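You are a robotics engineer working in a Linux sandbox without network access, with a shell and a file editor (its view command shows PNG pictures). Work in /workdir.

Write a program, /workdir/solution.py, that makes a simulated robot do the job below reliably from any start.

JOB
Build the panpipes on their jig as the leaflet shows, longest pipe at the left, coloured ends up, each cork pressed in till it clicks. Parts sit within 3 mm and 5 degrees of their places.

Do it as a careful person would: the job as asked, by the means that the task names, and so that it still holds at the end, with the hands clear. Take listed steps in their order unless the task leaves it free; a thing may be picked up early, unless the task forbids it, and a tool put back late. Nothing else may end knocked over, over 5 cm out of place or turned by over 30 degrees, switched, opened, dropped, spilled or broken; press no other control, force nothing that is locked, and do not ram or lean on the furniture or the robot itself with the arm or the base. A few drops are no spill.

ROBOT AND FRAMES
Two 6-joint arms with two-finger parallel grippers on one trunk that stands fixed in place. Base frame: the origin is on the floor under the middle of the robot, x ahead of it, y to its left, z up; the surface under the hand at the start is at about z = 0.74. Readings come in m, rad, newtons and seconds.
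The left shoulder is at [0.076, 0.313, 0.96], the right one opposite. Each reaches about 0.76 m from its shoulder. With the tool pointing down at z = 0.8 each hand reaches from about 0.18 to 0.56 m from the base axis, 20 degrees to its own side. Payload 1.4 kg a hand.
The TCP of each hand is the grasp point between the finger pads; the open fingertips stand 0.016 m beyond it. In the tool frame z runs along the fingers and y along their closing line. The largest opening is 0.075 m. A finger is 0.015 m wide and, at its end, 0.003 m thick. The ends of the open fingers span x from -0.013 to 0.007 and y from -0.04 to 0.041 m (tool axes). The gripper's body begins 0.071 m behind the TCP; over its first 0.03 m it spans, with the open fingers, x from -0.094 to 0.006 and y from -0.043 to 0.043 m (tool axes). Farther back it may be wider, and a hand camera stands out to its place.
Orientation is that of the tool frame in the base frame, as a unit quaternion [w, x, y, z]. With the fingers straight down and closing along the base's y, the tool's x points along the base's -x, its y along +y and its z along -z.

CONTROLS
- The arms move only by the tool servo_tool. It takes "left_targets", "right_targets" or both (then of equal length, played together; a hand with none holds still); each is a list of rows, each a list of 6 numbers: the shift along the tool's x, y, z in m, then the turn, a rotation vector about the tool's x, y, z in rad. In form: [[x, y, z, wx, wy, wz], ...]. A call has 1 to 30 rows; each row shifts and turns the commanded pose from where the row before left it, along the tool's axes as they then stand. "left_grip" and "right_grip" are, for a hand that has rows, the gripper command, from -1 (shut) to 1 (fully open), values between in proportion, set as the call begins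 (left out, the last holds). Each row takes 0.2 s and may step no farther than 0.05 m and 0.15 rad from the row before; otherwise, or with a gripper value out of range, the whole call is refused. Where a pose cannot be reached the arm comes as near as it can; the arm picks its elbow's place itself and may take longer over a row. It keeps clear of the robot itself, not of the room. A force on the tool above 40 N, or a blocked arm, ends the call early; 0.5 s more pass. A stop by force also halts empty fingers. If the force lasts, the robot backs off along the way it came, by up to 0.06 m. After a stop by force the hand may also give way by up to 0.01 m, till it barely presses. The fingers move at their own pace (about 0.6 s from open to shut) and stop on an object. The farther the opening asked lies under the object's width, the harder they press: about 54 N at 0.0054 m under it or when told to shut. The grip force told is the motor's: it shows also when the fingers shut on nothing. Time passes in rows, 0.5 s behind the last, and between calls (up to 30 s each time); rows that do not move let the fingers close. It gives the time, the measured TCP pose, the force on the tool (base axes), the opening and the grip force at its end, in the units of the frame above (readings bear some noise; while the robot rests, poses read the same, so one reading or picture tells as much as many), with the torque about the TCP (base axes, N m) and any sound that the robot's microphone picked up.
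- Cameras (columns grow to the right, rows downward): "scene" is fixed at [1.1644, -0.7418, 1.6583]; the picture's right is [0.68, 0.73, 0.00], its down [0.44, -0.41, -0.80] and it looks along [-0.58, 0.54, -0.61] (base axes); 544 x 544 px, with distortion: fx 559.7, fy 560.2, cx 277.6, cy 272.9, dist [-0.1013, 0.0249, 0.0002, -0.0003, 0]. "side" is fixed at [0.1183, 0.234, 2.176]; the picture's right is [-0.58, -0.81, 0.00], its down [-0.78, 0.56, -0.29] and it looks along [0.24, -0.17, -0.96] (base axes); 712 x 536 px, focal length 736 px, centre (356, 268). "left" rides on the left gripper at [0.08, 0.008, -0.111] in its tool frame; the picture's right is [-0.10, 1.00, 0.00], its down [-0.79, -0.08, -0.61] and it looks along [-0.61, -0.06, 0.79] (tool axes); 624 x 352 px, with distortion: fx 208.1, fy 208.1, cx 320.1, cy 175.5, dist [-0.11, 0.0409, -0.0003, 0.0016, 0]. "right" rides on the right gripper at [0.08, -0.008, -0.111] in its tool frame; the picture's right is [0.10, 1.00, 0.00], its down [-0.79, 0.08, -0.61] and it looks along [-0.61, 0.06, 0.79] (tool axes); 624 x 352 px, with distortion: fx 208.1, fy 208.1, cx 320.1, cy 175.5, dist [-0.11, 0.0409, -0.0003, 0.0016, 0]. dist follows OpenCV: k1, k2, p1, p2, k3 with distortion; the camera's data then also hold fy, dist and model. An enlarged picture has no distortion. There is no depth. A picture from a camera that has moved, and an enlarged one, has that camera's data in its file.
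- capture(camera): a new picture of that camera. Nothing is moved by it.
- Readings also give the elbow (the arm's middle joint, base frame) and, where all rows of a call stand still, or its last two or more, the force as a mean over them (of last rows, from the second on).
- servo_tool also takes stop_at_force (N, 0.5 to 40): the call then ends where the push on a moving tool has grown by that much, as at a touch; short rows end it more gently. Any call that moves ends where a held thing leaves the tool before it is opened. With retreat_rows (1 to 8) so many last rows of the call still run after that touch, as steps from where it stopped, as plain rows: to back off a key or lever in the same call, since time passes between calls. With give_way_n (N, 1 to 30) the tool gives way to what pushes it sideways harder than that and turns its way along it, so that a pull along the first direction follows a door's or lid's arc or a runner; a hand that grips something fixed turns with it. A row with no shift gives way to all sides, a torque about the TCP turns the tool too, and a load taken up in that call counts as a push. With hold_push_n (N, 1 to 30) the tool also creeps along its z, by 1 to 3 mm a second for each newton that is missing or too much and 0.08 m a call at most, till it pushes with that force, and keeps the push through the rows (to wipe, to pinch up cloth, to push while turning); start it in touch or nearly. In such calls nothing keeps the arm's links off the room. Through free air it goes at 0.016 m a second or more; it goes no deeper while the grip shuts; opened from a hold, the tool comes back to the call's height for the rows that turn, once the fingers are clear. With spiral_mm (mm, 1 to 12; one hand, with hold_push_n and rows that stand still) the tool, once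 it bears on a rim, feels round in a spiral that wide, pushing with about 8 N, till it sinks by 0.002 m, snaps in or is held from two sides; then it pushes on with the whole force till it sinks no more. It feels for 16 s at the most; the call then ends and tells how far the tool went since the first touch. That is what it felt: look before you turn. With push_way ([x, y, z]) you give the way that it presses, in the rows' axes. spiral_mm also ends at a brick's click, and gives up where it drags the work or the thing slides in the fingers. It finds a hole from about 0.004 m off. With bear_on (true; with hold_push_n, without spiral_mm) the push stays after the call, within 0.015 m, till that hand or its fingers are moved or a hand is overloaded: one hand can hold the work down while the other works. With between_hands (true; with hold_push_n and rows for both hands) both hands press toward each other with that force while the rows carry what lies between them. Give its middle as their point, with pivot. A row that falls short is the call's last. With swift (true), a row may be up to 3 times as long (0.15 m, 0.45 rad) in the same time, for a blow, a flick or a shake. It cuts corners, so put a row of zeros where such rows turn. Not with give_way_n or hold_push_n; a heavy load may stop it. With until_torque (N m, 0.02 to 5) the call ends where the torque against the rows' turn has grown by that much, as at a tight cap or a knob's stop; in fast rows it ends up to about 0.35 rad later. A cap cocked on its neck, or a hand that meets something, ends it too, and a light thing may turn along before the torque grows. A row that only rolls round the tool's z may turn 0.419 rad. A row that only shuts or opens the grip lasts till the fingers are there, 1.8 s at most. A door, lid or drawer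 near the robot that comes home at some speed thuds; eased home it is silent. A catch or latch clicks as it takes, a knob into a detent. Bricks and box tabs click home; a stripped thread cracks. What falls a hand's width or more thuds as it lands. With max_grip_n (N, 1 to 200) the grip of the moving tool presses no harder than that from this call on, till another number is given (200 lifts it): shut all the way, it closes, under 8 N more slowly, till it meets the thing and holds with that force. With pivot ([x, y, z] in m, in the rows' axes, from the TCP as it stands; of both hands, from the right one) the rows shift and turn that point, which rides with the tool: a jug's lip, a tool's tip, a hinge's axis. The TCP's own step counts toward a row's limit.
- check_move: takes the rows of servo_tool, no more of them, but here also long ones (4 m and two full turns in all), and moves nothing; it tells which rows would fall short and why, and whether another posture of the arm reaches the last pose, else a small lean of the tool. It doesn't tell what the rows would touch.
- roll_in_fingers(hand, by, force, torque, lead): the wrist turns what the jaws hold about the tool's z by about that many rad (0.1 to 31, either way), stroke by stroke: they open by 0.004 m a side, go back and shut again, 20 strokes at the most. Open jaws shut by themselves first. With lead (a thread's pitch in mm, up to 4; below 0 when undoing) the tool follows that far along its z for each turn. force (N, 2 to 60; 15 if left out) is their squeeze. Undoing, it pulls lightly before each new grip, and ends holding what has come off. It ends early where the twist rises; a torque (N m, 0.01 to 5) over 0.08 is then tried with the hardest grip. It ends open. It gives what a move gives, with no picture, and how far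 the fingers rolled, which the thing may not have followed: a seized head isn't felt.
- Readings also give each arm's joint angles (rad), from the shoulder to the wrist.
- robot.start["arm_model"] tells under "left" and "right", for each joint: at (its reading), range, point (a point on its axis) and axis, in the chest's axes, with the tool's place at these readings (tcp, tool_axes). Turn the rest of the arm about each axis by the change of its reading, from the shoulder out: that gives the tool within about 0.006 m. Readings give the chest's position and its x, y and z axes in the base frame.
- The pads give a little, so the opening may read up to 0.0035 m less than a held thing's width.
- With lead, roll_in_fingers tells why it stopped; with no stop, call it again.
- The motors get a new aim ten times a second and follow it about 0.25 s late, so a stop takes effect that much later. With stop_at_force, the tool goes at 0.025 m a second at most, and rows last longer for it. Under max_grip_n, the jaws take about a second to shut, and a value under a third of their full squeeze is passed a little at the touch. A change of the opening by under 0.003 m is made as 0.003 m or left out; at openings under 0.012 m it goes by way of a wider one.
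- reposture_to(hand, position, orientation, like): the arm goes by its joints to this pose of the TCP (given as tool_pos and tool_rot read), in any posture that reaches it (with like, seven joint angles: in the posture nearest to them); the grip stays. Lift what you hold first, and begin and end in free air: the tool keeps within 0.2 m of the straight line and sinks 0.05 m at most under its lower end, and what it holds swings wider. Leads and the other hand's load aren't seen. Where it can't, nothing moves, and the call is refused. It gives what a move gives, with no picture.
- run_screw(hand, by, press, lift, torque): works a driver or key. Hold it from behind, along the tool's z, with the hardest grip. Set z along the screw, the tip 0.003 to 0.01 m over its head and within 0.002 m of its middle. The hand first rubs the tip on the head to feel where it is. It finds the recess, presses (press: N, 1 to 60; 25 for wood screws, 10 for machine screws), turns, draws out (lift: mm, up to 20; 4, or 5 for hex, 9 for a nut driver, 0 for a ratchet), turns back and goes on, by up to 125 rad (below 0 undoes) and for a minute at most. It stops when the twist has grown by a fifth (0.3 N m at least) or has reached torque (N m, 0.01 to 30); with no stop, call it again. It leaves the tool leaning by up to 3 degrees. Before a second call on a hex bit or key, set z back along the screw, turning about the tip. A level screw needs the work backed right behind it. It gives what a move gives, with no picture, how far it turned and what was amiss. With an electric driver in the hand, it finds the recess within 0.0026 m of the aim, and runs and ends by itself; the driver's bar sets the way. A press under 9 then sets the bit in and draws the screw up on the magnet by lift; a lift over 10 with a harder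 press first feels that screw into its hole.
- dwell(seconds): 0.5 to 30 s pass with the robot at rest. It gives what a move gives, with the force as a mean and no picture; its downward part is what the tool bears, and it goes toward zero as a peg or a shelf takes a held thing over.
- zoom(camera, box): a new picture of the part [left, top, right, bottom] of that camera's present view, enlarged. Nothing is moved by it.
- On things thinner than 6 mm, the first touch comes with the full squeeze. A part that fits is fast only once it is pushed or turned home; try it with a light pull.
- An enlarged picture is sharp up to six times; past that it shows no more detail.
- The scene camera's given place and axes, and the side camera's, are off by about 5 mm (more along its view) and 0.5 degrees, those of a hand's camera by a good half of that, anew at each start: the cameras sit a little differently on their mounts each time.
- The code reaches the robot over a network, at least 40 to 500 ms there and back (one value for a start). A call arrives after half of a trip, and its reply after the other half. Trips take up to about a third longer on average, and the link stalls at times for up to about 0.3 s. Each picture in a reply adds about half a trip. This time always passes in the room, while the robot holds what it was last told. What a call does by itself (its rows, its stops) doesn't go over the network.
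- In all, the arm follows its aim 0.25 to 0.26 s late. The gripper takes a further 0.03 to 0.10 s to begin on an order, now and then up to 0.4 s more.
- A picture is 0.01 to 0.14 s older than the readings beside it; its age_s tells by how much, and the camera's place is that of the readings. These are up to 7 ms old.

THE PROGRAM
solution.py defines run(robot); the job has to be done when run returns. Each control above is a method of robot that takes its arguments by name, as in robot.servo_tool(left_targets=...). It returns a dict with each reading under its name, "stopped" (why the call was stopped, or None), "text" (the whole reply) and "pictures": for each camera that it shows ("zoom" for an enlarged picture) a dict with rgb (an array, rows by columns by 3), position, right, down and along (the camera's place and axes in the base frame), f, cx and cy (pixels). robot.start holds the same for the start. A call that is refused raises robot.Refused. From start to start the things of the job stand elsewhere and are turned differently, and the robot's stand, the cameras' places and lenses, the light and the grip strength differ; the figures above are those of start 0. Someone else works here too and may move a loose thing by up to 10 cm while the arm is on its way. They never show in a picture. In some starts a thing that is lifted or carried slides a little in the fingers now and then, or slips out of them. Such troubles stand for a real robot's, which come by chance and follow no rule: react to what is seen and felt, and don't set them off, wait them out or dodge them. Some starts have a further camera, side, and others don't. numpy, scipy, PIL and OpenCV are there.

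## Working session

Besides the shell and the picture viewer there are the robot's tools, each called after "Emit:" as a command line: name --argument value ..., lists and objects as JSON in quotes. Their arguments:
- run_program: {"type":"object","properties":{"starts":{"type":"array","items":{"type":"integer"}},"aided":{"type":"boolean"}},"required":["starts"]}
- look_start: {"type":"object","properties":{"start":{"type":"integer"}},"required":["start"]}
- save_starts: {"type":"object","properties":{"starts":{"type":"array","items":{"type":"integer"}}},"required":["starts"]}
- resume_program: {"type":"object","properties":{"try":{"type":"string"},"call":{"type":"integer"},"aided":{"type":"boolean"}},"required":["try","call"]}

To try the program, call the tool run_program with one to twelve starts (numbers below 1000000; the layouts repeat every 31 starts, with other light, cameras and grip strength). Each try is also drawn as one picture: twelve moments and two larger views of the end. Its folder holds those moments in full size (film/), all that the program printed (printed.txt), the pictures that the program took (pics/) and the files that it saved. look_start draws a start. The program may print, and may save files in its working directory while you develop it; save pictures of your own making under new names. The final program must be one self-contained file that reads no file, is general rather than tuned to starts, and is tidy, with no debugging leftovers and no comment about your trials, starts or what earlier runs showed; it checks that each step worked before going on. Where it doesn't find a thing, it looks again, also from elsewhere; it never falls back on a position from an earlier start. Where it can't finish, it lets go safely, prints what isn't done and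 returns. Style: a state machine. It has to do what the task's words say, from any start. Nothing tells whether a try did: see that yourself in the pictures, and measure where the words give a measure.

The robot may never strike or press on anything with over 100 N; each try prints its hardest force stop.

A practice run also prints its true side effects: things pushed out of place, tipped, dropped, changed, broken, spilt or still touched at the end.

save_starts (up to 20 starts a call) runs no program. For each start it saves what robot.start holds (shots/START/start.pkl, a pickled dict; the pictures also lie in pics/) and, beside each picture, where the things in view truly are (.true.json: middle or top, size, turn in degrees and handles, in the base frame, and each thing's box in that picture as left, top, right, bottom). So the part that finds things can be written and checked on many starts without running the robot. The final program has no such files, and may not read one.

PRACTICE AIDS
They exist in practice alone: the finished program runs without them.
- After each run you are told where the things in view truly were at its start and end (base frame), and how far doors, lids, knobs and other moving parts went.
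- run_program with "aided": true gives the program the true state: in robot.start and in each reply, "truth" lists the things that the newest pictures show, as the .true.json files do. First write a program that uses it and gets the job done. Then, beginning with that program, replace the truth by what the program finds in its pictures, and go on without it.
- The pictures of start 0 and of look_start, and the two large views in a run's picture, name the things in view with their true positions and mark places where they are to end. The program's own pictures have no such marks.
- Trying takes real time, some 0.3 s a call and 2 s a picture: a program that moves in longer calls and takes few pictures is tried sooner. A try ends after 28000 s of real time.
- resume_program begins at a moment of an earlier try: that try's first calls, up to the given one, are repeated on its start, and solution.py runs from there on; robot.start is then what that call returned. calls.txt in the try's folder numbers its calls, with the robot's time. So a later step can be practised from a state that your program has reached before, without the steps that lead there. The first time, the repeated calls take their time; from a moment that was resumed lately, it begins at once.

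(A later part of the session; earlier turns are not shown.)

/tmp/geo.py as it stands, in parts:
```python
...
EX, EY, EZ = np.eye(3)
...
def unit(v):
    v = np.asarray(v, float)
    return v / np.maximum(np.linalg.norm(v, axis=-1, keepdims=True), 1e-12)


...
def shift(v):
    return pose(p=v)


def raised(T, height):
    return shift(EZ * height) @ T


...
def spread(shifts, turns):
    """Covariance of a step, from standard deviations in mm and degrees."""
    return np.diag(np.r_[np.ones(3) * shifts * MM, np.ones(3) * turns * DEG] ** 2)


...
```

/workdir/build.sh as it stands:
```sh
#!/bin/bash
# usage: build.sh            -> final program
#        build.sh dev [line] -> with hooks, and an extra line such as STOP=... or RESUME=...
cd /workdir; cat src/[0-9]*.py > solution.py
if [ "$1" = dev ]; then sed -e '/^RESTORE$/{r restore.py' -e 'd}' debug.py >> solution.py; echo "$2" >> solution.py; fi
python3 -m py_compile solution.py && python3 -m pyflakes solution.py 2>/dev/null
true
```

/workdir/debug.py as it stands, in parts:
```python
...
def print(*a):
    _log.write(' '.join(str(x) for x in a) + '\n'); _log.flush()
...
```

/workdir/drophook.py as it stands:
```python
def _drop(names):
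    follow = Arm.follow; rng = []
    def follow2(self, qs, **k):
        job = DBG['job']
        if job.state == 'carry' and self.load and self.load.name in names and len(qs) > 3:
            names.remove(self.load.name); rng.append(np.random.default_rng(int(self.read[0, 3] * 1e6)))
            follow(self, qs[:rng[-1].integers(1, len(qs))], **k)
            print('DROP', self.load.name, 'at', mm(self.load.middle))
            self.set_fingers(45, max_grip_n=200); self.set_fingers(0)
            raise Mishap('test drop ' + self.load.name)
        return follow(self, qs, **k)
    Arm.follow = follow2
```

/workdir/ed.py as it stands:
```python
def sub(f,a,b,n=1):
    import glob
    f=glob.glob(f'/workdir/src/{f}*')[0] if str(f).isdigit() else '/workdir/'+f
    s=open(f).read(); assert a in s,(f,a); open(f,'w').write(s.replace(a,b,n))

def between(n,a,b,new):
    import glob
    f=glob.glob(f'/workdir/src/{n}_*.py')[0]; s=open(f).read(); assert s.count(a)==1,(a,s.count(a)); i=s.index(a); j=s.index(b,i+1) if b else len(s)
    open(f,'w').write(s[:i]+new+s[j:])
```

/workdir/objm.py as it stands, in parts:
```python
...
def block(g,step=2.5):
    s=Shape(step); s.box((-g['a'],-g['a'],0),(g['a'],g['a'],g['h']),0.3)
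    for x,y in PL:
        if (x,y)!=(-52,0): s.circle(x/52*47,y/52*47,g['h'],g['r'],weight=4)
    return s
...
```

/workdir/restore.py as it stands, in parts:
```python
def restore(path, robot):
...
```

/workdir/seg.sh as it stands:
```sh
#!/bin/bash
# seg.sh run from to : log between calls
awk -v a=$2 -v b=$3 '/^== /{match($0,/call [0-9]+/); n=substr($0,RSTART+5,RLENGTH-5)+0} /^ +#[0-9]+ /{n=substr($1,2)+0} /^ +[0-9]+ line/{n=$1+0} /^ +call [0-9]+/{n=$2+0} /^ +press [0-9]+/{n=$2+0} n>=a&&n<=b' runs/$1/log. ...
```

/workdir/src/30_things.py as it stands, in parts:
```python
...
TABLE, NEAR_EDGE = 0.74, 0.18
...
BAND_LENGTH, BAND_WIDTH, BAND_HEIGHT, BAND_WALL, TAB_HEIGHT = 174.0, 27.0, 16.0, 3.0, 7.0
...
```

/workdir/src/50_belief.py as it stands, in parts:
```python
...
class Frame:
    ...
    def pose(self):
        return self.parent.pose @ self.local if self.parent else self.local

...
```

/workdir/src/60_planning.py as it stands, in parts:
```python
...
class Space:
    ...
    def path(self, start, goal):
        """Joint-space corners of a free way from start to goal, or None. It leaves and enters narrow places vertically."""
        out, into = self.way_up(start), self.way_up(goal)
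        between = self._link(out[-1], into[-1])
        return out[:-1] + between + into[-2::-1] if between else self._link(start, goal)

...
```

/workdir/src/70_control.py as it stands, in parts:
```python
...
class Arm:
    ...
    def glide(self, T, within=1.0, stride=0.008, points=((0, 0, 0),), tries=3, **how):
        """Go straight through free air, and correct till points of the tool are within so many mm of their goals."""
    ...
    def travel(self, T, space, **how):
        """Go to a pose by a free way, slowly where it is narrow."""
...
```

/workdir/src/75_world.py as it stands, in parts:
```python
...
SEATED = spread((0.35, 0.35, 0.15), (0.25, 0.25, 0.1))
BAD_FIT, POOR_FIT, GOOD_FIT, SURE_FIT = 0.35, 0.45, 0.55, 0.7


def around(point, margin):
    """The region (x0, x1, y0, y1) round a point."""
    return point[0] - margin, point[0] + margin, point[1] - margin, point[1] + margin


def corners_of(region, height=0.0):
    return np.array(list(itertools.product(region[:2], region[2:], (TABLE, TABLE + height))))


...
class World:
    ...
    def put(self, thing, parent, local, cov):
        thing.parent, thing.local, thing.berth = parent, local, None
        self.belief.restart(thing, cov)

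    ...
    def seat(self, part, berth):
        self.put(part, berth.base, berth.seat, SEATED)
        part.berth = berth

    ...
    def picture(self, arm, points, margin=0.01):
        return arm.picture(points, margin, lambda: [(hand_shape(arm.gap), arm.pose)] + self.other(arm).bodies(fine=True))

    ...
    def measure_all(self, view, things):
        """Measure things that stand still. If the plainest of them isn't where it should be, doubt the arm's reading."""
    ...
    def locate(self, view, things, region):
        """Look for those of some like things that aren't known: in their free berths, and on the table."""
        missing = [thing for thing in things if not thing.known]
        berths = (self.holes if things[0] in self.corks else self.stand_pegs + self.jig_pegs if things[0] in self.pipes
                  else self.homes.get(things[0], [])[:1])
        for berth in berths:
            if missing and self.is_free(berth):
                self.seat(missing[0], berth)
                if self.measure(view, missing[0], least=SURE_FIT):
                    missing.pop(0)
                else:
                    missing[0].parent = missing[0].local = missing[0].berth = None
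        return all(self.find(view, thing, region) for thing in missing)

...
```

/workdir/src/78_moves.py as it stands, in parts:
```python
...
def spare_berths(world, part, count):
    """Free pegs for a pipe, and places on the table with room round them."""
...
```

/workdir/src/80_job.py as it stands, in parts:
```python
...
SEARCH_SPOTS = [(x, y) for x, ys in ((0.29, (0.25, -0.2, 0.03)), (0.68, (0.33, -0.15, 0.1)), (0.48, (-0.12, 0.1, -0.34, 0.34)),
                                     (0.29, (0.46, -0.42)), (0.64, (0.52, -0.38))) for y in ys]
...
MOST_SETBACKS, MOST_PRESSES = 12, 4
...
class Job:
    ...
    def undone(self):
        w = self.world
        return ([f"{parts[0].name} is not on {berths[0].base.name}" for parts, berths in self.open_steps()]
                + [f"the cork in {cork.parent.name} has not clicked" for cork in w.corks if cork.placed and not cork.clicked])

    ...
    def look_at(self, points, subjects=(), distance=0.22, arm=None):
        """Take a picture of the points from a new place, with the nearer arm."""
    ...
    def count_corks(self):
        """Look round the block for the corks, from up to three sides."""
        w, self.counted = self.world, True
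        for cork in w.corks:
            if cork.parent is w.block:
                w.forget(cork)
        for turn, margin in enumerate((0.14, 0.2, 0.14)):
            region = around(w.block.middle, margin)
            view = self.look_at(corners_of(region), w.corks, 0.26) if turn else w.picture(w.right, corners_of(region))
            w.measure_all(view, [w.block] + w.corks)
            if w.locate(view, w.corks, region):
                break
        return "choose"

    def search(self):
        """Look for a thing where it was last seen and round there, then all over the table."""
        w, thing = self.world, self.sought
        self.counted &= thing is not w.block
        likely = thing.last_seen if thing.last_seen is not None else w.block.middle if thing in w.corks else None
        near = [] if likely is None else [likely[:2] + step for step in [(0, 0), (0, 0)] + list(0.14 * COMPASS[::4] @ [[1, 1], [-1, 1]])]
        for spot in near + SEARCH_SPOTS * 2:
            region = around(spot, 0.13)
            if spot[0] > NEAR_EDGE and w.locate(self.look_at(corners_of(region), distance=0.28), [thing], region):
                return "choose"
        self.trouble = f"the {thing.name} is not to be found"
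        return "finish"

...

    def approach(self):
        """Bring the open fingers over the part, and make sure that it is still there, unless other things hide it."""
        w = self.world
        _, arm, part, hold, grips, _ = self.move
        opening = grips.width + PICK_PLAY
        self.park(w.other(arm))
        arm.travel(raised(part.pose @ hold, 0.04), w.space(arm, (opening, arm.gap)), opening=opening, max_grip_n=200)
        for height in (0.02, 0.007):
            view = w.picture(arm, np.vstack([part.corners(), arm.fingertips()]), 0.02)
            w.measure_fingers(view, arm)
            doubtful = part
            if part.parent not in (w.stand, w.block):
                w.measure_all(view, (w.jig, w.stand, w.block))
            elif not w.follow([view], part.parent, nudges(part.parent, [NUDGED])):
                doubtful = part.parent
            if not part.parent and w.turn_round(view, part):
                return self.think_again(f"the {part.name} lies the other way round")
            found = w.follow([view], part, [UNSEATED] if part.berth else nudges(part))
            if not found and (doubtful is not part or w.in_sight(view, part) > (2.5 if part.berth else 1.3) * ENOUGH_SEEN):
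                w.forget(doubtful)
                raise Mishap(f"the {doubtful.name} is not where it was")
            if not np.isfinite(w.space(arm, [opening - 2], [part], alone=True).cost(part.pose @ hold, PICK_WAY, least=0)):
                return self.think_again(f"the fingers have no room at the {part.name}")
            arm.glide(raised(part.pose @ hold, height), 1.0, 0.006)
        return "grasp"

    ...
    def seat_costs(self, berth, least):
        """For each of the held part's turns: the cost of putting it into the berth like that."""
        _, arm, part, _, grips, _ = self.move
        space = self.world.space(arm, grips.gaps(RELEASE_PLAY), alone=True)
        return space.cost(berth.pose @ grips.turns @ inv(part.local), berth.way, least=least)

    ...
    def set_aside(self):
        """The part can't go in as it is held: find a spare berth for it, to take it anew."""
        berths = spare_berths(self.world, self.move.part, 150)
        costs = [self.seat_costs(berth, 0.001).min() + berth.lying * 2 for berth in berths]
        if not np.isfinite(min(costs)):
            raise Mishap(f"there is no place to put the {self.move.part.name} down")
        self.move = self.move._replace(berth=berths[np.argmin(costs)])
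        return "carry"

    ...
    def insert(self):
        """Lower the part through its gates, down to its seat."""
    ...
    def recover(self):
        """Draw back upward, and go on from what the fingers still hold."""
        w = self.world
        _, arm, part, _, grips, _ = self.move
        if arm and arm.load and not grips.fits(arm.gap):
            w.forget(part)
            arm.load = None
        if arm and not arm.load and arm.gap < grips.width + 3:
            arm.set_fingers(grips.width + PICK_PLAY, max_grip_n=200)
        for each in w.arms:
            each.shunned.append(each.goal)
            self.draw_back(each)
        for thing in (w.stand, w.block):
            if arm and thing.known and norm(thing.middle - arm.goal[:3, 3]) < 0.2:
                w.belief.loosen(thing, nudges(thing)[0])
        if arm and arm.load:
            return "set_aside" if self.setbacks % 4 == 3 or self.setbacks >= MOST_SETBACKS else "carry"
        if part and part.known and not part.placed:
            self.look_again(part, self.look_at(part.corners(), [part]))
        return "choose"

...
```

```bash
cd /workdir; F='jig 0\|stand 0\|block 0'; ./seg.sh 035_start21 36 52 120 | grep -v "$F" | tail -22; echo ------; ./seg.sh 035_start19 113 135 120 | grep -v "$F" | grep -v "pipe 4 0.[0-4]" | tail -22; echo -----;  ./seg.sh 035_start25 109 123 120 | grep -v "$F" | grep -v "pipe 4 0.[0-3]" | tail -22; echo ----; ./seg.sh 035_start24 31 35 120 | grep -v "$F" | head -5; python3 ov.py 35s21 46 35s25 113 119 35s24 33 2>&1 | tail -1; cat ov.py
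```

```text
== recover (call 36, 122s) mem 188/548
 #38 plain band 0.91/296 [0.8 8.6 -1.3 -0.2 0.0 0.1]
 follow plain band True [0.1 9.4 -0.6 -0.2 0.0 0.0]
 #38 plain band 0.92/296 [0.3 -0.0 -0.1 -0.0 0.1 0.1]
== choose (call 38, 132s) mem 188/548
## plain band at [581.4 87.8 753.3] cost 6.1 right w3 h-84/t59 -> table [ 324.1 -231.4 748. ] DETOUR
== approach (call 38, 133s) mem 198/548
 #41 plain band 0.83/288 [-6.6 -11.2 -0.0 -0.2 0.9 -1.4]
 follow plain band True [0.0 -0.8 -0.8 -0.3 0.0 -0.0]
 42 line err [ 0.2 -0.7 -1.6] turn [-0.21 -0.04 0.02] F [-2.5 -1.4 1.5] gap 12
 43 line err [-0.1 -0.8 -1.6] turn [-0.21 -0.04 0.05] F [ 0.4 0. -0.6] gap 12
 44 line err [ 0.8 -0.4 -0.7] turn [-0.2 -0.18 -0.01] F [1.1 0.6 0.4] gap 12
 #45 plain band 0.82/256 [0.0 -1.2 -0.5 0.1 0.2 -0.1]
 46 line err [2.7 0.6 4.9] turn [ 0.32 -0.66 -0.06] F [-1.8 -1.8 1.7] gap 12
 47 line err [2.7 0.7 5. ] turn [ 0.51 -0.99 -0.02] F [-1.2 -1.3 0.3] gap 11
 48 line err [2.8 0.6 4.5] turn [ 0.81 -0.94 -0.23] F [-1. -1.6 1.9] gap 11
== grasp (call 48, 151s) mem 198/548
 49 line err [ 4.6 1.8 10.3] turn [ 1.57 -1.99 -0.37] F [-0.6 -2.1 5.8] gap 11
 50 line err [5. 1.7 9.8] turn [ 1.45 -1.82 -0.45] F [-1.2 -0.6 5.5] gap 11
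 51 line err [4.1 1.9 9.2] turn [ 1.52 -1.81 -0.63] F [ 1.1 -0.1 5.1] gap 11
!! MISHAP the right arm does not get where it is sent
== recover (call 51, 156s) mem 198/548
------
 #119 pipe 4 0.97/147 [-0.7 0.6 1.8 -0.1 -0.2 0.0]
 follow pipe 4 True [-0.0 0.6 0.8 -0.1 0.0 -0.0]
 120 line err [-1.6 0.1 0.5] turn [ 0.15 0.2 -0.35] F [-4.2 1.2 0.3] gap 27
 121 line err [ 0.5 -0.5 0.1] turn [ 0.15 0.06 -0.36] F [-4.3 1.1 0.2] gap 27
== grasp (call 121, 282s) mem 187/378
 122 line err [ 0.5 -1. 0.5] turn [ 0.03 0.17 -0.38] F [-1.1 -0.4 1. ] gap 27
 123 line err [-1.2 0.4 -2.6] turn [ 0.11 0.07 -0.27] F [-1.2 0.5 1.2] gap 27
 124 line err [ 1. -0.1 -0.3] turn [ 0.01 -0.4 -0.17] F [-2.8 1.3 1.4] gap 27
 127 line err [-1. 0. -1.2] turn [-0.15 -0.09 -0.03] F [ 9.7 -3.3 -1.6] gap 16
 128 line err [ 0.9 -0.4 -1.9] turn [-0.04 0.06 0.05] F [ 0.9 0. -1.8] gap 16
 #129 pipe 4 0.96/108 [0.6 -0.1 2.9 -0.1 0.7 0.1]
 follow pipe 4 True [0.6 -0.1 2.9 -0.1 0.7 0.1]
== carry (call 129, 293s) mem 187/378
 #131 pipe 4 0.98/108 [-0.1 0.1 0.2 -0.1 0.0 -0.0]
 holding h-98/t25 watcher at [ 150.6 -391.2 1115.4]
== insert (call 131, 300s) mem 187/378
 132 line h=6.0 err [ 0.4 -6.1 6.4] turn [-1.31 0.07 -0.17] F [-1.7 0.7 9.3] gap 16
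 133 line h=6.0 err [ 0.6 -6.8 4.8] turn [-1.65 -0.05 -0.05] F [-1. -0.2 10.9] gap 16
 134 line h=6.0 err [ 0.8 -8. 3. ] turn [-2.02 -0.08 -0.36] F [-0.3 -1. 12.3] gap 16
!! MISHAP the left arm does not get where it is sent
== recover (call 134, 308s) mem 187/378
== carry (call 135, 311s) mem 187/378
-----
 at [477.4 100.4 756.8] yaw 179 20.1s
== choose (call 111, 287s) mem 209/280
## pipe 4 at [477.4 100.4 756.8] cost 0.5 left w18 h5/t51 -> jig [461. -17.6 760.2] 
== approach (call 111, 287s) mem 216/280
 #113 pipe 4 0.94/103 [-0.2 -0.1 -0.5 -0.0 -0.0 -1.2]
 follow pipe 4 True [-0.3 3.3 -6.6 -1.8 -2.3 -4.3]
!! MISHAP the fingers have no room at the pipe 4
== choose (call 113, 300s) mem 169/280
## pipe 4 at [483.9 105.4 753.2] cost 3.0 left w18 h2/t56 -> jig [461.2 -17.7 760.3] 
== approach (call 113, 300s) mem 222/280
 #115 pipe 4 0.96/98 [0.5 -0.2 -0.3 -0.0 -0.3 -0.2]
 116 line err [ 1. 0.4 -0.2] turn [-0.21 0.04 -0.03] F [-0.2 -0.6 1.3] gap 27
 117 line err [ 0.2 0.4 -0.7] turn [-0.11 0.08 -0.21] F [ 1.1 -0.1 -0.8] gap 27
 #118 pipe 4 0.98/93 [0.0 0.1 -0.0 0.0 -0.0 0.8]
 follow pipe 4 True [0.1 2.3 -1.1 2.2 -0.2 1.5]
 119 line err [0.6 2. 2.5] turn [ 0.01 -0.18 0.07] F [-5.3 6. 9.3] gap 27
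 120 line err [0.5 1.5 2.4] turn [ 0.04 -0.55 0.12] F [-8.2 9.9 9.1] gap 27
 121 line err [0.5 1.3 2. ] turn [-0.04 -0.67 0.06] F [-10. 11.3 12. ] gap 27
== grasp (call 121, 310s) mem 222/280
 call 122 TEXT ['stopped in row 3 (left hand): the force on the tool passed its limit at 49 N (the readings are from aft
!! MISHAP the left arm was stopped: stopped in row 3 (left hand): the force on the tool passed its limit at 49 N (the re
== recover (call 122, 311s) mem 222/280
----
== choose (call 31, 87s) mem 209/289
== search (call 31, 87s) mem 209/289
 #33 plain band 0.28/418 BAD [-0.1 0.9 -0.2 0.4 -0.0 -0.1]
 #35 plain band 0.44/406 BAD [-0.0 2.1 0.2 0.8 -0.0 -0.1]
import sys,cv2,numpy as np,glob,os
ims=[]
for n in sys.argv[1:]:
    if 's' in n:
        a,b=n.split('s'); run=f'/workdir/runs/{int(a):03d}_start{b}'; continue
    f=f'{run}/o{int(n):04d}.jpg'
    ims.append(cv2.imread(f) if os.path.exists(f) else np.zeros((352,624,3),np.uint8))
ims=[cv2.resize(i,(624,352)) for i in ims]
if len(ims)%2: ims.append(ims[0]*0)
cv2.imwrite('/workdir/v/ov.png',np.vstack([np.hstack(ims[i:i+2]) for i in range(0,len(ims),2)]))
```

```bash
cd /workdir; ./seg.sh 035_start24 35 42 120 | grep -v 'jig 0\|stand 0\|block 0' | head -8; python3 ov.py 35s21 45 35s25 118 35s19 131 35s24 35
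```

```text
 #35 plain band 0.44/406 BAD [-0.0 2.1 0.2 0.8 -0.0 -0.1]
 #37 plain band 0.72/98 [-1.9 0.3 0.3 0.3 0.1 0.2]
== choose (call 37, 167s) mem 219/502
## pipe 4 at [476.8 375. 810.4] cost 0.0 left w18 h89/t0 -> jig [450.9 94.3 760.2] 
== approach (call 37, 168s) mem 219/502
 follow pipe stand True [-1.0 0.3 -0.0 -0.0 0.0 0.1]
 #40 pipe 4 0.97/125 [-0.1 0.0 0.0 0.1 0.0 0.0]
 41 line err [0. 0.8 1.1] turn [-0.11 -0.11 -0.3 ] F [-0.5 -0.4 0.2] gap 27
```

View /workdir/v/ov.png

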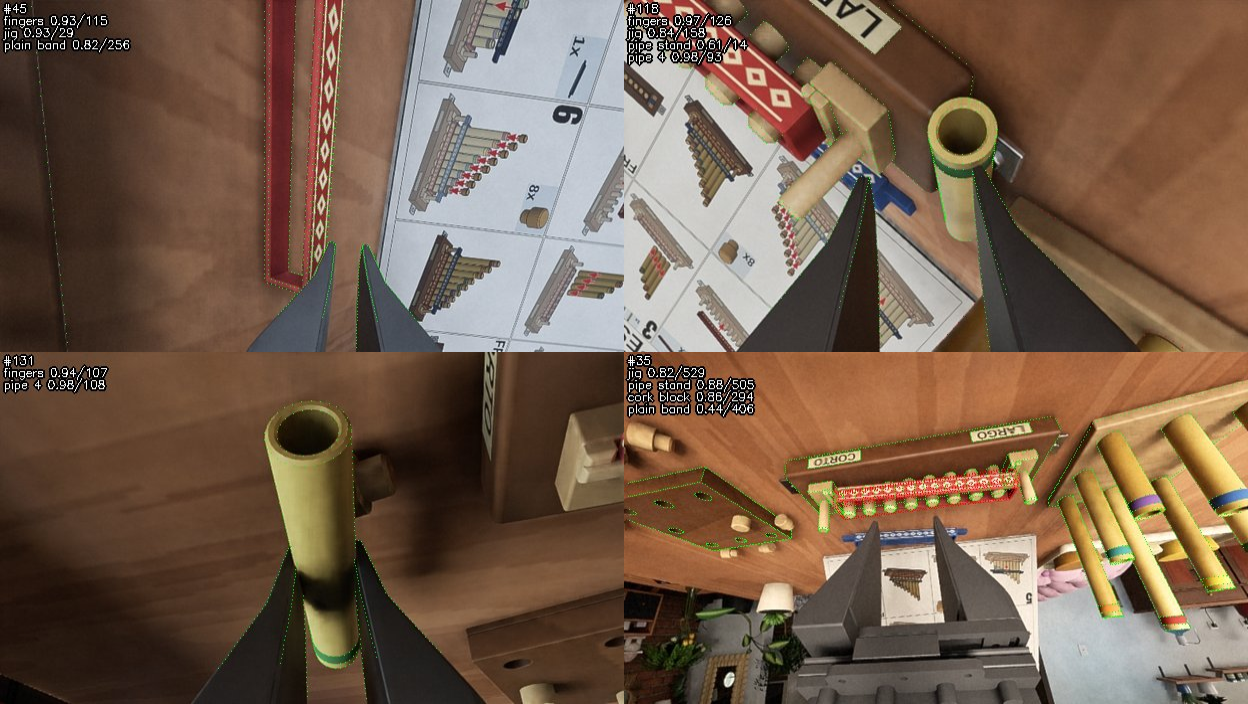

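```bash
cd /workdir; export OMP_NUM_THREADS=1; cat src/[0-9]*.py restore.py > /tmp/full.py; python3 - <<'E'
import sys,glob,types; sys.path.insert(0,'/tmp')
from full import *
np.set_printoptions(precision=3,suppress=True,linewidth=200)
job=restore('/workdir/runs/035_start19/ck0140.pkl',None); w=job.world; m=job.move
print(m.part.local, m.grips.width)
bs=spare_berths(w,m.part,150); print(len(bs))
for least in (0.001,0,-0.001): print(least, np.isfinite([job.seat_costs(b,least).min() for b in bs]).sum())
for d in sorted(glob.glob('runs/03[015]_*')):
    f=[f for f in sorted(glob.glob(d+'/ck*')) if int(f[-8:-4])>27][0]
    w=restore('/workdir/'+f,None).world; print(d[5:],sum(c.known for c in w.corks),end='; ')
E
```

```text
[[-0.638 -0.084 -0.766  0.042]
 [ 0.128 -0.992  0.002 -0.   ]
 [-0.759 -0.097  0.643 -0.025]
 [ 0.     0.     0.     1.   ]] 18.0
159
0.001 0
0 44
-0.001 45
030_start34 8; 030_start36 8; 030_start38 8; 030_start44 8; 030_start48 8; 030_start51 8; 030_start53 8; 030_start60 8; 031_start63 8; 031_start64 8; 031_start66 8; 031_start68 8; 031_start70 8; 031_start72 8; 031_start73 8; 031_start74 8; 031_start76 8; 031_start77 8; 031_start78 7; 031_start80 8; 035_start19 7; 035_start21 8; 035_start24 8; 035_start25 8; 035_start26 8; 035_start27 8; 
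```

```bash
cd /workdir; python3 - <<'E'
from ed import *
sub(80,'self.seat_costs(berth, 0.001).min()','self.seat_costs(berth, 0.0).min()')
between(80,'        for turn, margin in enumerate((0.14','            w.measure_all(view, [w.block] + w.corks)','''        regions = [around(w.block.middle, margin) for margin in (0.14, 0.2, 0.14)] + regions_round(w.block.middle)
        for turn, region in enumerate(regions):
            view = self.look_at(corners_of(region), w.corks, 0.26) if turn else w.picture(w.right, corners_of(region))
''')
sub(80,'"""Look round the block for the corks, from up to three sides."""','"""Look for the corks in and round the block, from several sides, till all are found."""')
between(80,'        near = [] if likely is None','        self.trouble = f"the {thing.name} is not to be','''        near = [] if likely is None else [around(likely)] * 2 + regions_round(likely)
        for region in near + [around(spot) for spot in SEARCH_SPOTS] * 2:
            if w.locate(self.look_at(corners_of(region), distance=0.28), [thing], region):
                return "choose"
''')
sub(75,'''def around(point, margin):''','''def around(point, margin=0.13):''')
sub(75,'''def corners_of(''','''def regions_round(point):
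    """The regions on the table that lie diagonally next to a point."""
    return [around(point[:2] + step) for step in itertools.product((-0.12, 0.12), repeat=2) if point[0] + step[0] > NEAR_EDGE]


def corners_of(''')
sub(80,'''            return "set_aside" if self.setbacks % 4 == 3 or self.setbacks >= MOST_SETBACKS else "carry"''',
'''            return "set_aside" if berth.lying or self.setbacks % 4 == 3 or self.setbacks >= MOST_SETBACKS else "carry"''')
sub(80,'''        w = self.world
        _, arm, part, _, grips, _ = self.move
        if arm and arm.load and not''','''        w = self.world
        _, arm, part, _, grips, berth = self.move
        if arm and arm.load and not''')
sub(75,'''                self.seat(missing[0], berth)
                if self''','''                self.put(missing[0], berth.base, berth.seat, FALLEN_IN) if berth.final else self.seat(missing[0], berth)
                if self''')
sub(75,'''BAD_FIT, POOR''','''FALLEN_IN = spread((2, 2, 4), (3, 3, 1.5))
BAD_FIT, POOR''')
sub(75,'in their free berths, and on the table','at their free berths, and on the table')
# approach direction
sub(80,'''        arm.travel(raised(part.pose @ hold, 0.04), w.space''','''        arm.travel(self.before_grip(0.04), w.space''')
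sub(80,'''arm.glide(raised(part.pose @ hold, height), 1.0, 0.006)''','''arm.glide(self.before_grip(height), 1.0, 0.006)''')
sub(80,'''    def approach(self):''','''    def before_grip(self, distance):
        """The tool's pose on its way to the grip: from above, and for a band's wall through the band's opening."""
        _, _, part, hold, grips, _ = self.move
        return shift(distance * unit(EZ + part.pose[:3, 2] * (grips.width == BAND_WALL))) @ part.pose @ hold

    def approach(self):''')
E
./build.sh dev "$(cat drophook.py)
_drop(['plain band', 'pipe 3'])
STOP=lambda job: job.world.pipes[2].placed and job.state == 'choose' or DBG['calls'] > 330 and job.state == 'choose'"
```

```text
(no output)
```

Emit:
run_program --starts '[19,21,24,28,30,16]'

```text
start 19: the program ran to its end; ended at 433 s after 242 calls; force stops 0; side effects: none; picture: runs/036_start19/film.png
truly, at the start (base frame, m): plain band middle [0.569, 0.024, 0.748], turned -95.0 degrees; strap band middle [0.651, -0.016, 0.748], turned -108.0 degrees; cane pipe middle [0.472, 0.356, 0.838], turned -89.0 degrees; cane pipe middle [0.474, 0.304, 0.829], turned -89.0 degrees; cane pipe middle [0.471, 0.408, 0.821], turned -89.0 degrees; cane pipe middle [0.419, 0.407, 0.81], turned -89.0 degrees; cane pipe middle [0.422, 0.303, 0.804], turned -89.0 degrees; cane pipe middle [0.368, 0.354, 0.797], turned -89.0 degrees; cane pipe middle [0.37, 0.302, 0.792], turned -89.0 degrees; cane pipe middle [0.367, 0.406, 0.788], turned -89.0 degrees; tuning cork middle [0.388, -0.026, 0.749], turned 10.0 degrees; tuning cork middle [0.457, -0.218, 0.76], turned -73.0 degrees; tuning cork middle [0.382, -0.199, 0.749], turned -25.0 degrees; tuning cork middle [0.51, -0.062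, 0.749], turned -156.0 degrees; tuning cork middle [0.515, -0.249, 0.76], turned -73.0 degrees; tuning cork middle [0.533, -0.146, 0.76], turned -73.0 degrees
truly, at the end (base frame, m): plain band middle [0.46, 0.08, 0.778], turned -90.0 degrees; strap band middle [0.651, -0.016, 0.748], turned -108.0 degrees; cane pipe middle [0.473, 0.357, 0.838], turned -86.0 degrees; cane pipe middle [0.474, 0.304, 0.829], turned -89.0 degrees; cane pipe middle [0.46, 0.111, 0.829], turned 7.0 degrees; cane pipe middle [0.46, 0.09, 0.819], turned -121.0 degrees; cane pipe middle [0.422, 0.303, 0.804], turned -89.0 degrees; cane pipe middle [0.368, 0.354, 0.797], turned -89.0 degrees; cane pipe middle [0.37, 0.302, 0.792], turned -89.0 degrees; cane pipe middle [0.367, 0.406, 0.788], turned -89.0 degrees; tuning cork middle [0.388, -0.026, 0.749], turned 10.0 degrees; tuning cork middle [0.457, -0.218, 0.76], turned -73.0 degrees; tuning cork middle [0.382, -0.199, 0.749], turned -25.0 degrees; tuning cork middle [0.51, -0.062, 0.749], turned -156.0 degrees; tuning cork middle [0.515, -0.249, 0.76], turned -73.0 degrees; tuning cork middle [0.533, -0.146, 0.76], turned -73.0 degrees
calls 242 real 557s cpu 88s mem 222/374 open 15 clicked 0 unseen []
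37 carry: test drop plain band
39 search plain band
119 approach: the pipe stand is not where it was
119 search pipe stand
176 carry: test drop pipe 3
178 search pipe 3
182 approach: the pipe 3 is not where it was
182 search pipe 3
186 approach: the pipe 3 lies the other way round

start 21: the program ran to its end; ended at 325 s after 188 calls; force stops 0; side effects: none; picture: runs/036_start21/film.png
truly, at the start (base frame, m): plain band middle [0.602, 0.05, 0.748], turned -180.0 degrees; strap band middle [0.4, 0.137, 0.748], turned -94.0 degrees; cane pipe middle [0.571, 0.323, 0.838], turned -95.0 degrees; cane pipe middle [0.567, 0.271, 0.829], turned -95.0 degrees; cane pipe middle [0.576, 0.375, 0.821], turned -95.0 degrees; cane pipe middle [0.525, 0.38, 0.81], turned -95.0 degrees; cane pipe middle [0.515, 0.276, 0.804], turned -95.0 degrees; cane pipe middle [0.468, 0.333, 0.797], turned -95.0 degrees; cane pipe middle [0.463, 0.281, 0.792], turned -95.0 degrees; cane pipe middle [0.473, 0.385, 0.788], turned -95.0 degrees; tuning cork middle [0.393, -0.138, 0.749], turned 33.0 degrees; tuning cork middle [0.401, -0.184, 0.749], turned 79.0 degrees; tuning cork middle [0.383, -0.239, 0.749], turned 141.0 degrees; tuning cork middle [0.471, -0.085, 0.749], turned -117.0 degrees; tuning cork middle [0.467, -0.28, 0.749], turned 102.0 degrees; tuning cork middle [0.567, -0.109, 0.749], turned 77.0 degrees
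truly, at the end (base frame, m): plain band middle [0.46, 0.079, 0.778], turned 90.0 degrees; strap band middle [0.4, 0.137, 0.748], turned -94.0 degrees; cane pipe middle [0.572, 0.323, 0.838], turned -95.0 degrees; cane pipe middle [0.567, 0.271, 0.829], turned -95.0 degrees; cane pipe middle [0.46, 0.111, 0.829], turned -147.0 degrees; cane pipe middle [0.46, 0.09, 0.819], turned -90.0 degrees; cane pipe middle [0.515, 0.276, 0.804], turned -95.0 degrees; cane pipe middle [0.468, 0.333, 0.797], turned -95.0 degrees; cane pipe middle [0.463, 0.281, 0.792], turned -95.0 degrees; cane pipe middle [0.473, 0.385, 0.788], turned -95.0 degrees; tuning cork middle [0.393, -0.138, 0.749], turned 33.0 degrees; tuning cork middle [0.401, -0.184, 0.749], turned 79.0 degrees; tuning cork middle [0.383, -0.239, 0.749], turned 141.0 degrees; tuning cork middle [0.471, -0.085, 0.749], turned -117.0 degrees; tuning cork middle [0.467, -0.28, 0.749], turned 102.0 degrees; tuning cork middle [0.567, -0.109, 0.749], turned 77.0 degrees
calls 188 real 411s cpu 65s mem 191/539 open 15 clicked 0 unseen []
29 carry: test drop plain band
31 search plain band
35 approach: the fingers have no room at the plain band
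150 carry: test drop pipe 3
152 search pipe 3

start 24: the program ran to its end; ended at 472 s after 206 calls; force stops 1, the hardest at 40 N; side effects: none; picture: runs/036_start24/film.png
truly, at the start (base frame, m): plain band middle [0.545, 0.064, 0.748], turned -90.0 degrees; strap band middle [0.617, 0.048, 0.748], turned 81.0 degrees; cane pipe middle [0.548, 0.327, 0.838], turned -82.0 degrees; cane pipe middle [0.555, 0.276, 0.829], turned -82.0 degrees; cane pipe middle [0.54, 0.379, 0.821], turned -82.0 degrees; cane pipe middle [0.489, 0.372, 0.81], turned -82.0 degrees; cane pipe middle [0.503, 0.269, 0.804], turned -82.0 degrees; cane pipe middle [0.445, 0.313, 0.797], turned -82.0 degrees; cane pipe middle [0.452, 0.261, 0.792], turned -82.0 degrees; cane pipe middle [0.437, 0.364, 0.788], turned -82.0 degrees; tuning cork middle [0.378, -0.121, 0.749], turned 45.0 degrees; tuning cork middle [0.384, -0.168, 0.749], turned -49.0 degrees; tuning cork middle [0.432, -0.281, 0.749], turned -115.0 degrees; tuning cork middle [0.484, -0.136, 0.76], turned -88.0 degrees; tuning cork middle [0.47, -0.304, 0.749], turned -122.0 degrees; tuning cork middle [0.52, -0.106, 0.749], turned 91.0 degrees
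truly, at the end (base frame, m): plain band middle [0.46, 0.077, 0.776], turned -90.0 degrees; strap band middle [0.617, 0.048, 0.748], turned 81.0 degrees; cane pipe middle [0.548, 0.327, 0.838], turned -82.0 degrees; cane pipe middle [0.555, 0.276, 0.829], turned -82.0 degrees; cane pipe middle [0.54, 0.379, 0.821], turned -82.0 degrees; cane pipe middle [0.489, 0.372, 0.81], turned -82.0 degrees; cane pipe middle [0.503, 0.269, 0.804], turned -82.0 degrees; cane pipe middle [0.445, 0.313, 0.797], turned -82.0 degrees; cane pipe middle [0.452, 0.261, 0.792], turned -82.0 degrees; cane pipe middle [0.437, 0.364, 0.788], turned -82.0 degrees; tuning cork middle [0.378, -0.121, 0.749], turned 45.0 degrees; tuning cork middle [0.384, -0.168, 0.749], turned -49.0 degrees; tuning cork middle [0.432, -0.281, 0.749], turned -115.0 degrees; tuning cork middle [0.484, -0.136, 0.76], turned -88.0 degrees; tuning cork middle [0.47, -0.304, 0.749], turned -122.0 degrees; tuning cork middle [0.52, -0.106, 0.749], turned 91.0 degrees
calls 206 real 491s cpu 72s mem 211/446 open 18 clicked 0 unseen []
29 carry: test drop plain band
31 search plain band
46 grasp: the right arm was stopped: stopped in row 8 (right hand): the force on the tool passed its
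47 recover: the right arm was stopped: stopped in row 5 (right hand): the held thing left the tool; th
49 search plain band
66 grasp: the left arm was stopped: stopped in row 8 (left hand): the held thing left the tool; the 
68 search plain band
86 grasp: the left arm was stopped: stopped in row 8 (left hand): the held thing left the tool; the 
88 search plain band
101 grasp: the left arm was stopped: stopped in row 6 (left hand): the held thing left the tool; the 
103 search plain band
116 grasp: the left arm was stopped: stopped in row 5 (left hand): the held thing left the tool; the 
118 search plain band
132 grasp: the right arm was stopped: stopped in row 8 (right hand): the held thing left the tool; th

start 28: the program ran to its end; ended at 319 s after 185 calls; force stops 0; side effects: none; picture: runs/036_start28/film.png
truly, at the start (base frame, m): plain band middle [0.37, 0.01, 0.748], turned -104.0 degrees; strap band middle [0.678, 0.152, 0.748], turned -117.0 degrees; cane pipe middle [0.502, 0.33, 0.838], turned -56.0 degrees; cane pipe middle [0.531, 0.287, 0.829], turned -56.0 degrees; cane pipe middle [0.474, 0.374, 0.821], turned -56.0 degrees; cane pipe middle [0.43, 0.345, 0.81], turned -56.0 degrees; cane pipe middle [0.488, 0.258, 0.804], turned -56.0 degrees; cane pipe middle [0.416, 0.273, 0.797], turned -56.0 degrees; cane pipe middle [0.445, 0.229, 0.792], turned -56.0 degrees; cane pipe middle [0.387, 0.316, 0.788], turned -56.0 degrees; tuning cork middle [0.463, -0.084, 0.749], turned -102.0 degrees; tuning cork middle [0.493, -0.21, 0.76], turned -90.0 degrees; tuning cork middle [0.459, -0.26, 0.749], turned -178.0 degrees; tuning cork middle [0.577, -0.131, 0.749], turned 50.0 degrees; tuning cork middle [0.54, -0.257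, 0.76], turned -90.0 degrees; tuning cork middle [0.636, -0.111, 0.749], turned 25.0 degrees
truly, at the end (base frame, m): plain band middle [0.51, 0.029, 0.778], turned -90.0 degrees; strap band middle [0.678, 0.152, 0.748], turned -117.0 degrees; cane pipe middle [0.502, 0.331, 0.838], turned -51.0 degrees; cane pipe middle [0.531, 0.288, 0.829], turned -57.0 degrees; cane pipe middle [0.51, 0.061, 0.829], turned -125.0 degrees; cane pipe middle [0.51, 0.04, 0.819], turned -90.0 degrees; cane pipe middle [0.488, 0.258, 0.804], turned -56.0 degrees; cane pipe middle [0.416, 0.273, 0.797], turned -56.0 degrees; cane pipe middle [0.445, 0.229, 0.792], turned -56.0 degrees; cane pipe middle [0.387, 0.316, 0.788], turned -56.0 degrees; tuning cork middle [0.463, -0.084, 0.749], turned -102.0 degrees; tuning cork middle [0.493, -0.21, 0.76], turned -90.0 degrees; tuning cork middle [0.459, -0.26, 0.749], turned -178.0 degrees; tuning cork middle [0.577, -0.131, 0.749], turned 50.0 degrees; tuning cork middle [0.54, -0.257, 0.76], turned -90.0 degrees; tuning cork middle [0.636, -0.111, 0.749], turned 25.0 degrees
calls 185 real 411s cpu 56s mem 223/286 open 15 clicked 0 unseen []
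28 carry: test drop plain band
30 search plain band
126 carry: test drop pipe 3
128 search pipe 3

start 30: the program ran to its end; ended at 358 s after 168 calls; force stops 0; side effects: none; picture: runs/036_start30/film.png
truly, at the start (base frame, m): plain band middle [0.25, 0.292, 0.748], turned -98.0 degrees; strap band middle [0.566, 0.141, 0.748], turned 61.0 degrees; cane pipe middle [0.567, 0.347, 0.838], turned -104.0 degrees; cane pipe middle [0.554, 0.296, 0.829], turned -104.0 degrees; cane pipe middle [0.579, 0.397, 0.821], turned -104.0 degrees; cane pipe middle [0.529, 0.41, 0.81], turned -104.0 degrees; cane pipe middle [0.504, 0.309, 0.804], turned -104.0 degrees; cane pipe middle [0.466, 0.372, 0.797], turned -104.0 degrees; cane pipe middle [0.453, 0.321, 0.792], turned -104.0 degrees; cane pipe middle [0.478, 0.422, 0.788], turned -104.0 degrees; tuning cork middle [0.438, -0.107, 0.76], turned -99.0 degrees; tuning cork middle [0.431, -0.154, 0.76], turned -99.0 degrees; tuning cork middle [0.424, -0.2, 0.76], turned -99.0 degrees; tuning cork middle [0.484, -0.115, 0.76], turned -99.0 degrees; tuning cork middle [0.469, -0.289, 0.749], turned 122.0 degrees; tuning cork middle [0.591, -0.119, 0.749], turned 129.0 degrees
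truly, at the end (base frame, m): plain band middle [0.46, 0.08, 0.778], turned -90.0 degrees; strap band middle [0.566, 0.141, 0.748], turned 61.0 degrees; cane pipe middle [0.567, 0.347, 0.838], turned -104.0 degrees; cane pipe middle [0.554, 0.297, 0.829], turned -104.0 degrees; cane pipe middle [0.657, 0.271, 0.748], turned 37.0 degrees; cane pipe middle [0.46, 0.09, 0.819], turned -11.0 degrees; cane pipe middle [0.504, 0.309, 0.804], turned -104.0 degrees; cane pipe middle [0.466, 0.372, 0.797], turned -104.0 degrees; cane pipe middle [0.453, 0.321, 0.792], turned -104.0 degrees; cane pipe middle [0.478, 0.422, 0.788], turned -104.0 degrees; tuning cork middle [0.438, -0.107, 0.76], turned -99.0 degrees; tuning cork middle [0.431, -0.154, 0.76], turned -99.0 degrees; tuning cork middle [0.424, -0.2, 0.76], turned -99.0 degrees; tuning cork middle [0.484, -0.115, 0.76], turned -99.0 degrees; tuning cork middle [0.469, -0.289, 0.749], turned 122.0 degrees; tuning cork middle [0.591, -0.119, 0.749], turned 129.0 degrees
calls 168 real 400s cpu 64s mem 223/369 open 16 clicked 0 unseen []
10 search plain band
35 carry: test drop plain band
37 search plain band
136 carry: test drop pipe 3
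138 search pipe 3
141 choose: no hand can take the pipe 3
143 choose: no hand can take the pipe 3
145 choose: no hand can take the pipe 3
147 choose: no hand can take the pipe 3
150 choose: no hand can take the pipe 3
152 choose: no hand can take the pipe 3
155 choose: no hand can take the pipe 3
158 choose: no hand can take the pipe 3
160 choose: no hand can take the pipe 3

start 16: the program ran to its end; ended at 527 s after 266 calls; force stops 0; side effects: none; picture: runs/036_start16/film.png
truly, at the start (base frame, m): plain band middle [0.333, 0.018, 0.748], turned 47.0 degrees; strap band middle [0.6, 0.022, 0.748], turned -72.0 degrees; cane pipe middle [0.44, 0.27, 0.838], turned -87.0 degrees; cane pipe middle [0.443, 0.218, 0.829], turned -87.0 degrees; cane pipe middle [0.438, 0.322, 0.821], turned -87.0 degrees; cane pipe middle [0.386, 0.319, 0.81], turned -87.0 degrees; cane pipe middle [0.391, 0.215, 0.804], turned -87.0 degrees; cane pipe middle [0.337, 0.265, 0.797], turned -87.0 degrees; cane pipe middle [0.339, 0.213, 0.792], turned -87.0 degrees; cane pipe middle [0.334, 0.316, 0.788], turned -87.0 degrees; tuning cork middle [0.481, -0.185, 0.76], turned -78.0 degrees; tuning cork middle [0.359, -0.206, 0.749], turned 113.0 degrees; tuning cork middle [0.395, -0.263, 0.749], turned 94.0 degrees; tuning cork middle [0.527, -0.175, 0.76], turned -78.0 degrees; tuning cork middle [0.491, -0.325, 0.749], turned 1.0 degrees; tuning cork middle [0.573, -0.165, 0.76], turned -78.0 degrees
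truly, at the end (base frame, m): plain band middle [0.46, 0.03, 0.778], turned 90.0 degrees; strap band middle [0.6, 0.022, 0.748], turned -72.0 degrees; cane pipe middle [0.441, 0.27, 0.838], turned -87.0 degrees; cane pipe middle [0.443, 0.218, 0.829], turned -87.0 degrees; cane pipe middle [0.46, 0.061, 0.829], turned 71.0 degrees; cane pipe middle [0.46, 0.04, 0.819], turned -140.0 degrees; cane pipe middle [0.391, 0.215, 0.804], turned -87.0 degrees; cane pipe middle [0.337, 0.265, 0.797], turned -87.0 degrees; cane pipe middle [0.339, 0.213, 0.792], turned -87.0 degrees; cane pipe middle [0.334, 0.317, 0.788], turned -87.0 degrees; tuning cork middle [0.481, -0.185, 0.76], turned -78.0 degrees; tuning cork middle [0.359, -0.206, 0.749], turned 113.0 degrees; tuning cork middle [0.395, -0.263, 0.749], turned 94.0 degrees; tuning cork middle [0.527, -0.175, 0.76], turned -78.0 degrees; tuning cork middle [0.491, -0.325, 0.749], turned 1.0 degrees; tuning cork middle [0.573, -0.165, 0.76], turned -78.0 degrees
calls 266 real 640s cpu 82s mem 209/396 open 15 clicked 0 unseen []
42 carry: test drop plain band
44 search plain band
151 carry: test drop pipe 3
153 search pipe 3
204 insert: the pipe 3 sticks on its way down
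```

```bash
cd /workdir && ls && cat build.sh && wc -l src/* && ls runs | tail -20 && df -h /workdir | tail -1
```

```text
__pycache__
ba.py
build.sh
camdata.py
camfit.py
camreg.py
debug.py
dev.py
drophook.py
e1.py
e2.py
ed.py
jigm.py
kin.py
kinfit.py
lag.py
mem1.py
mont.py
objm.py
old
ortho.py
ov.py
pics
plantest.py
probe.txt
ps.txt
pt_a.txt
pt_b.txt
restore.py
retries.py
runs
scenes.py
seg.sh
shots
solution.py
src
start0
t.py
t1.py
t2.py
t3.py
t4.py
t5.py
t6.py
t7.py
t8.py
v
#!/bin/bash
# usage: build.sh            -> final program
#        build.sh dev [line] -> with hooks, and an extra line such as STOP=... or RESUME=...
cd /workdir; cat src/[0-9]*.py > solution.py
if [ "$1" = dev ]; then sed -e '/^RESTORE$/{r restore.py' -e 'd}' debug.py >> solution.py; echo "$2" >> solution.py; fi
python3 -m py_compile solution.py && python3 -m pyflakes solution.py 2>/dev/null
true
     7 src/00_head.py
   124 src/10_math.py
   169 src/20_shape.py
   113 src/25_arm.py
   113 src/30_things.py
   308 src/40_vision.py
   136 src/50_belief.py
   284 src/60_planning.py
   205 src/70_control.py
   251 src/75_world.py
    94 src/78_moves.py
   452 src/80_job.py
    10 src/90_run.py
  2266 total
032_start78
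033_start70
034_start19
034_start21
034_start24
034_start25
034_start26
034_start27
035_start19
035_start21
035_start24
035_start25
035_start26
035_start27
036_start16
036_start19
036_start21
036_start24
036_start28
036_start30
/dev/vda        252G  5.0G   77G   7% /
```

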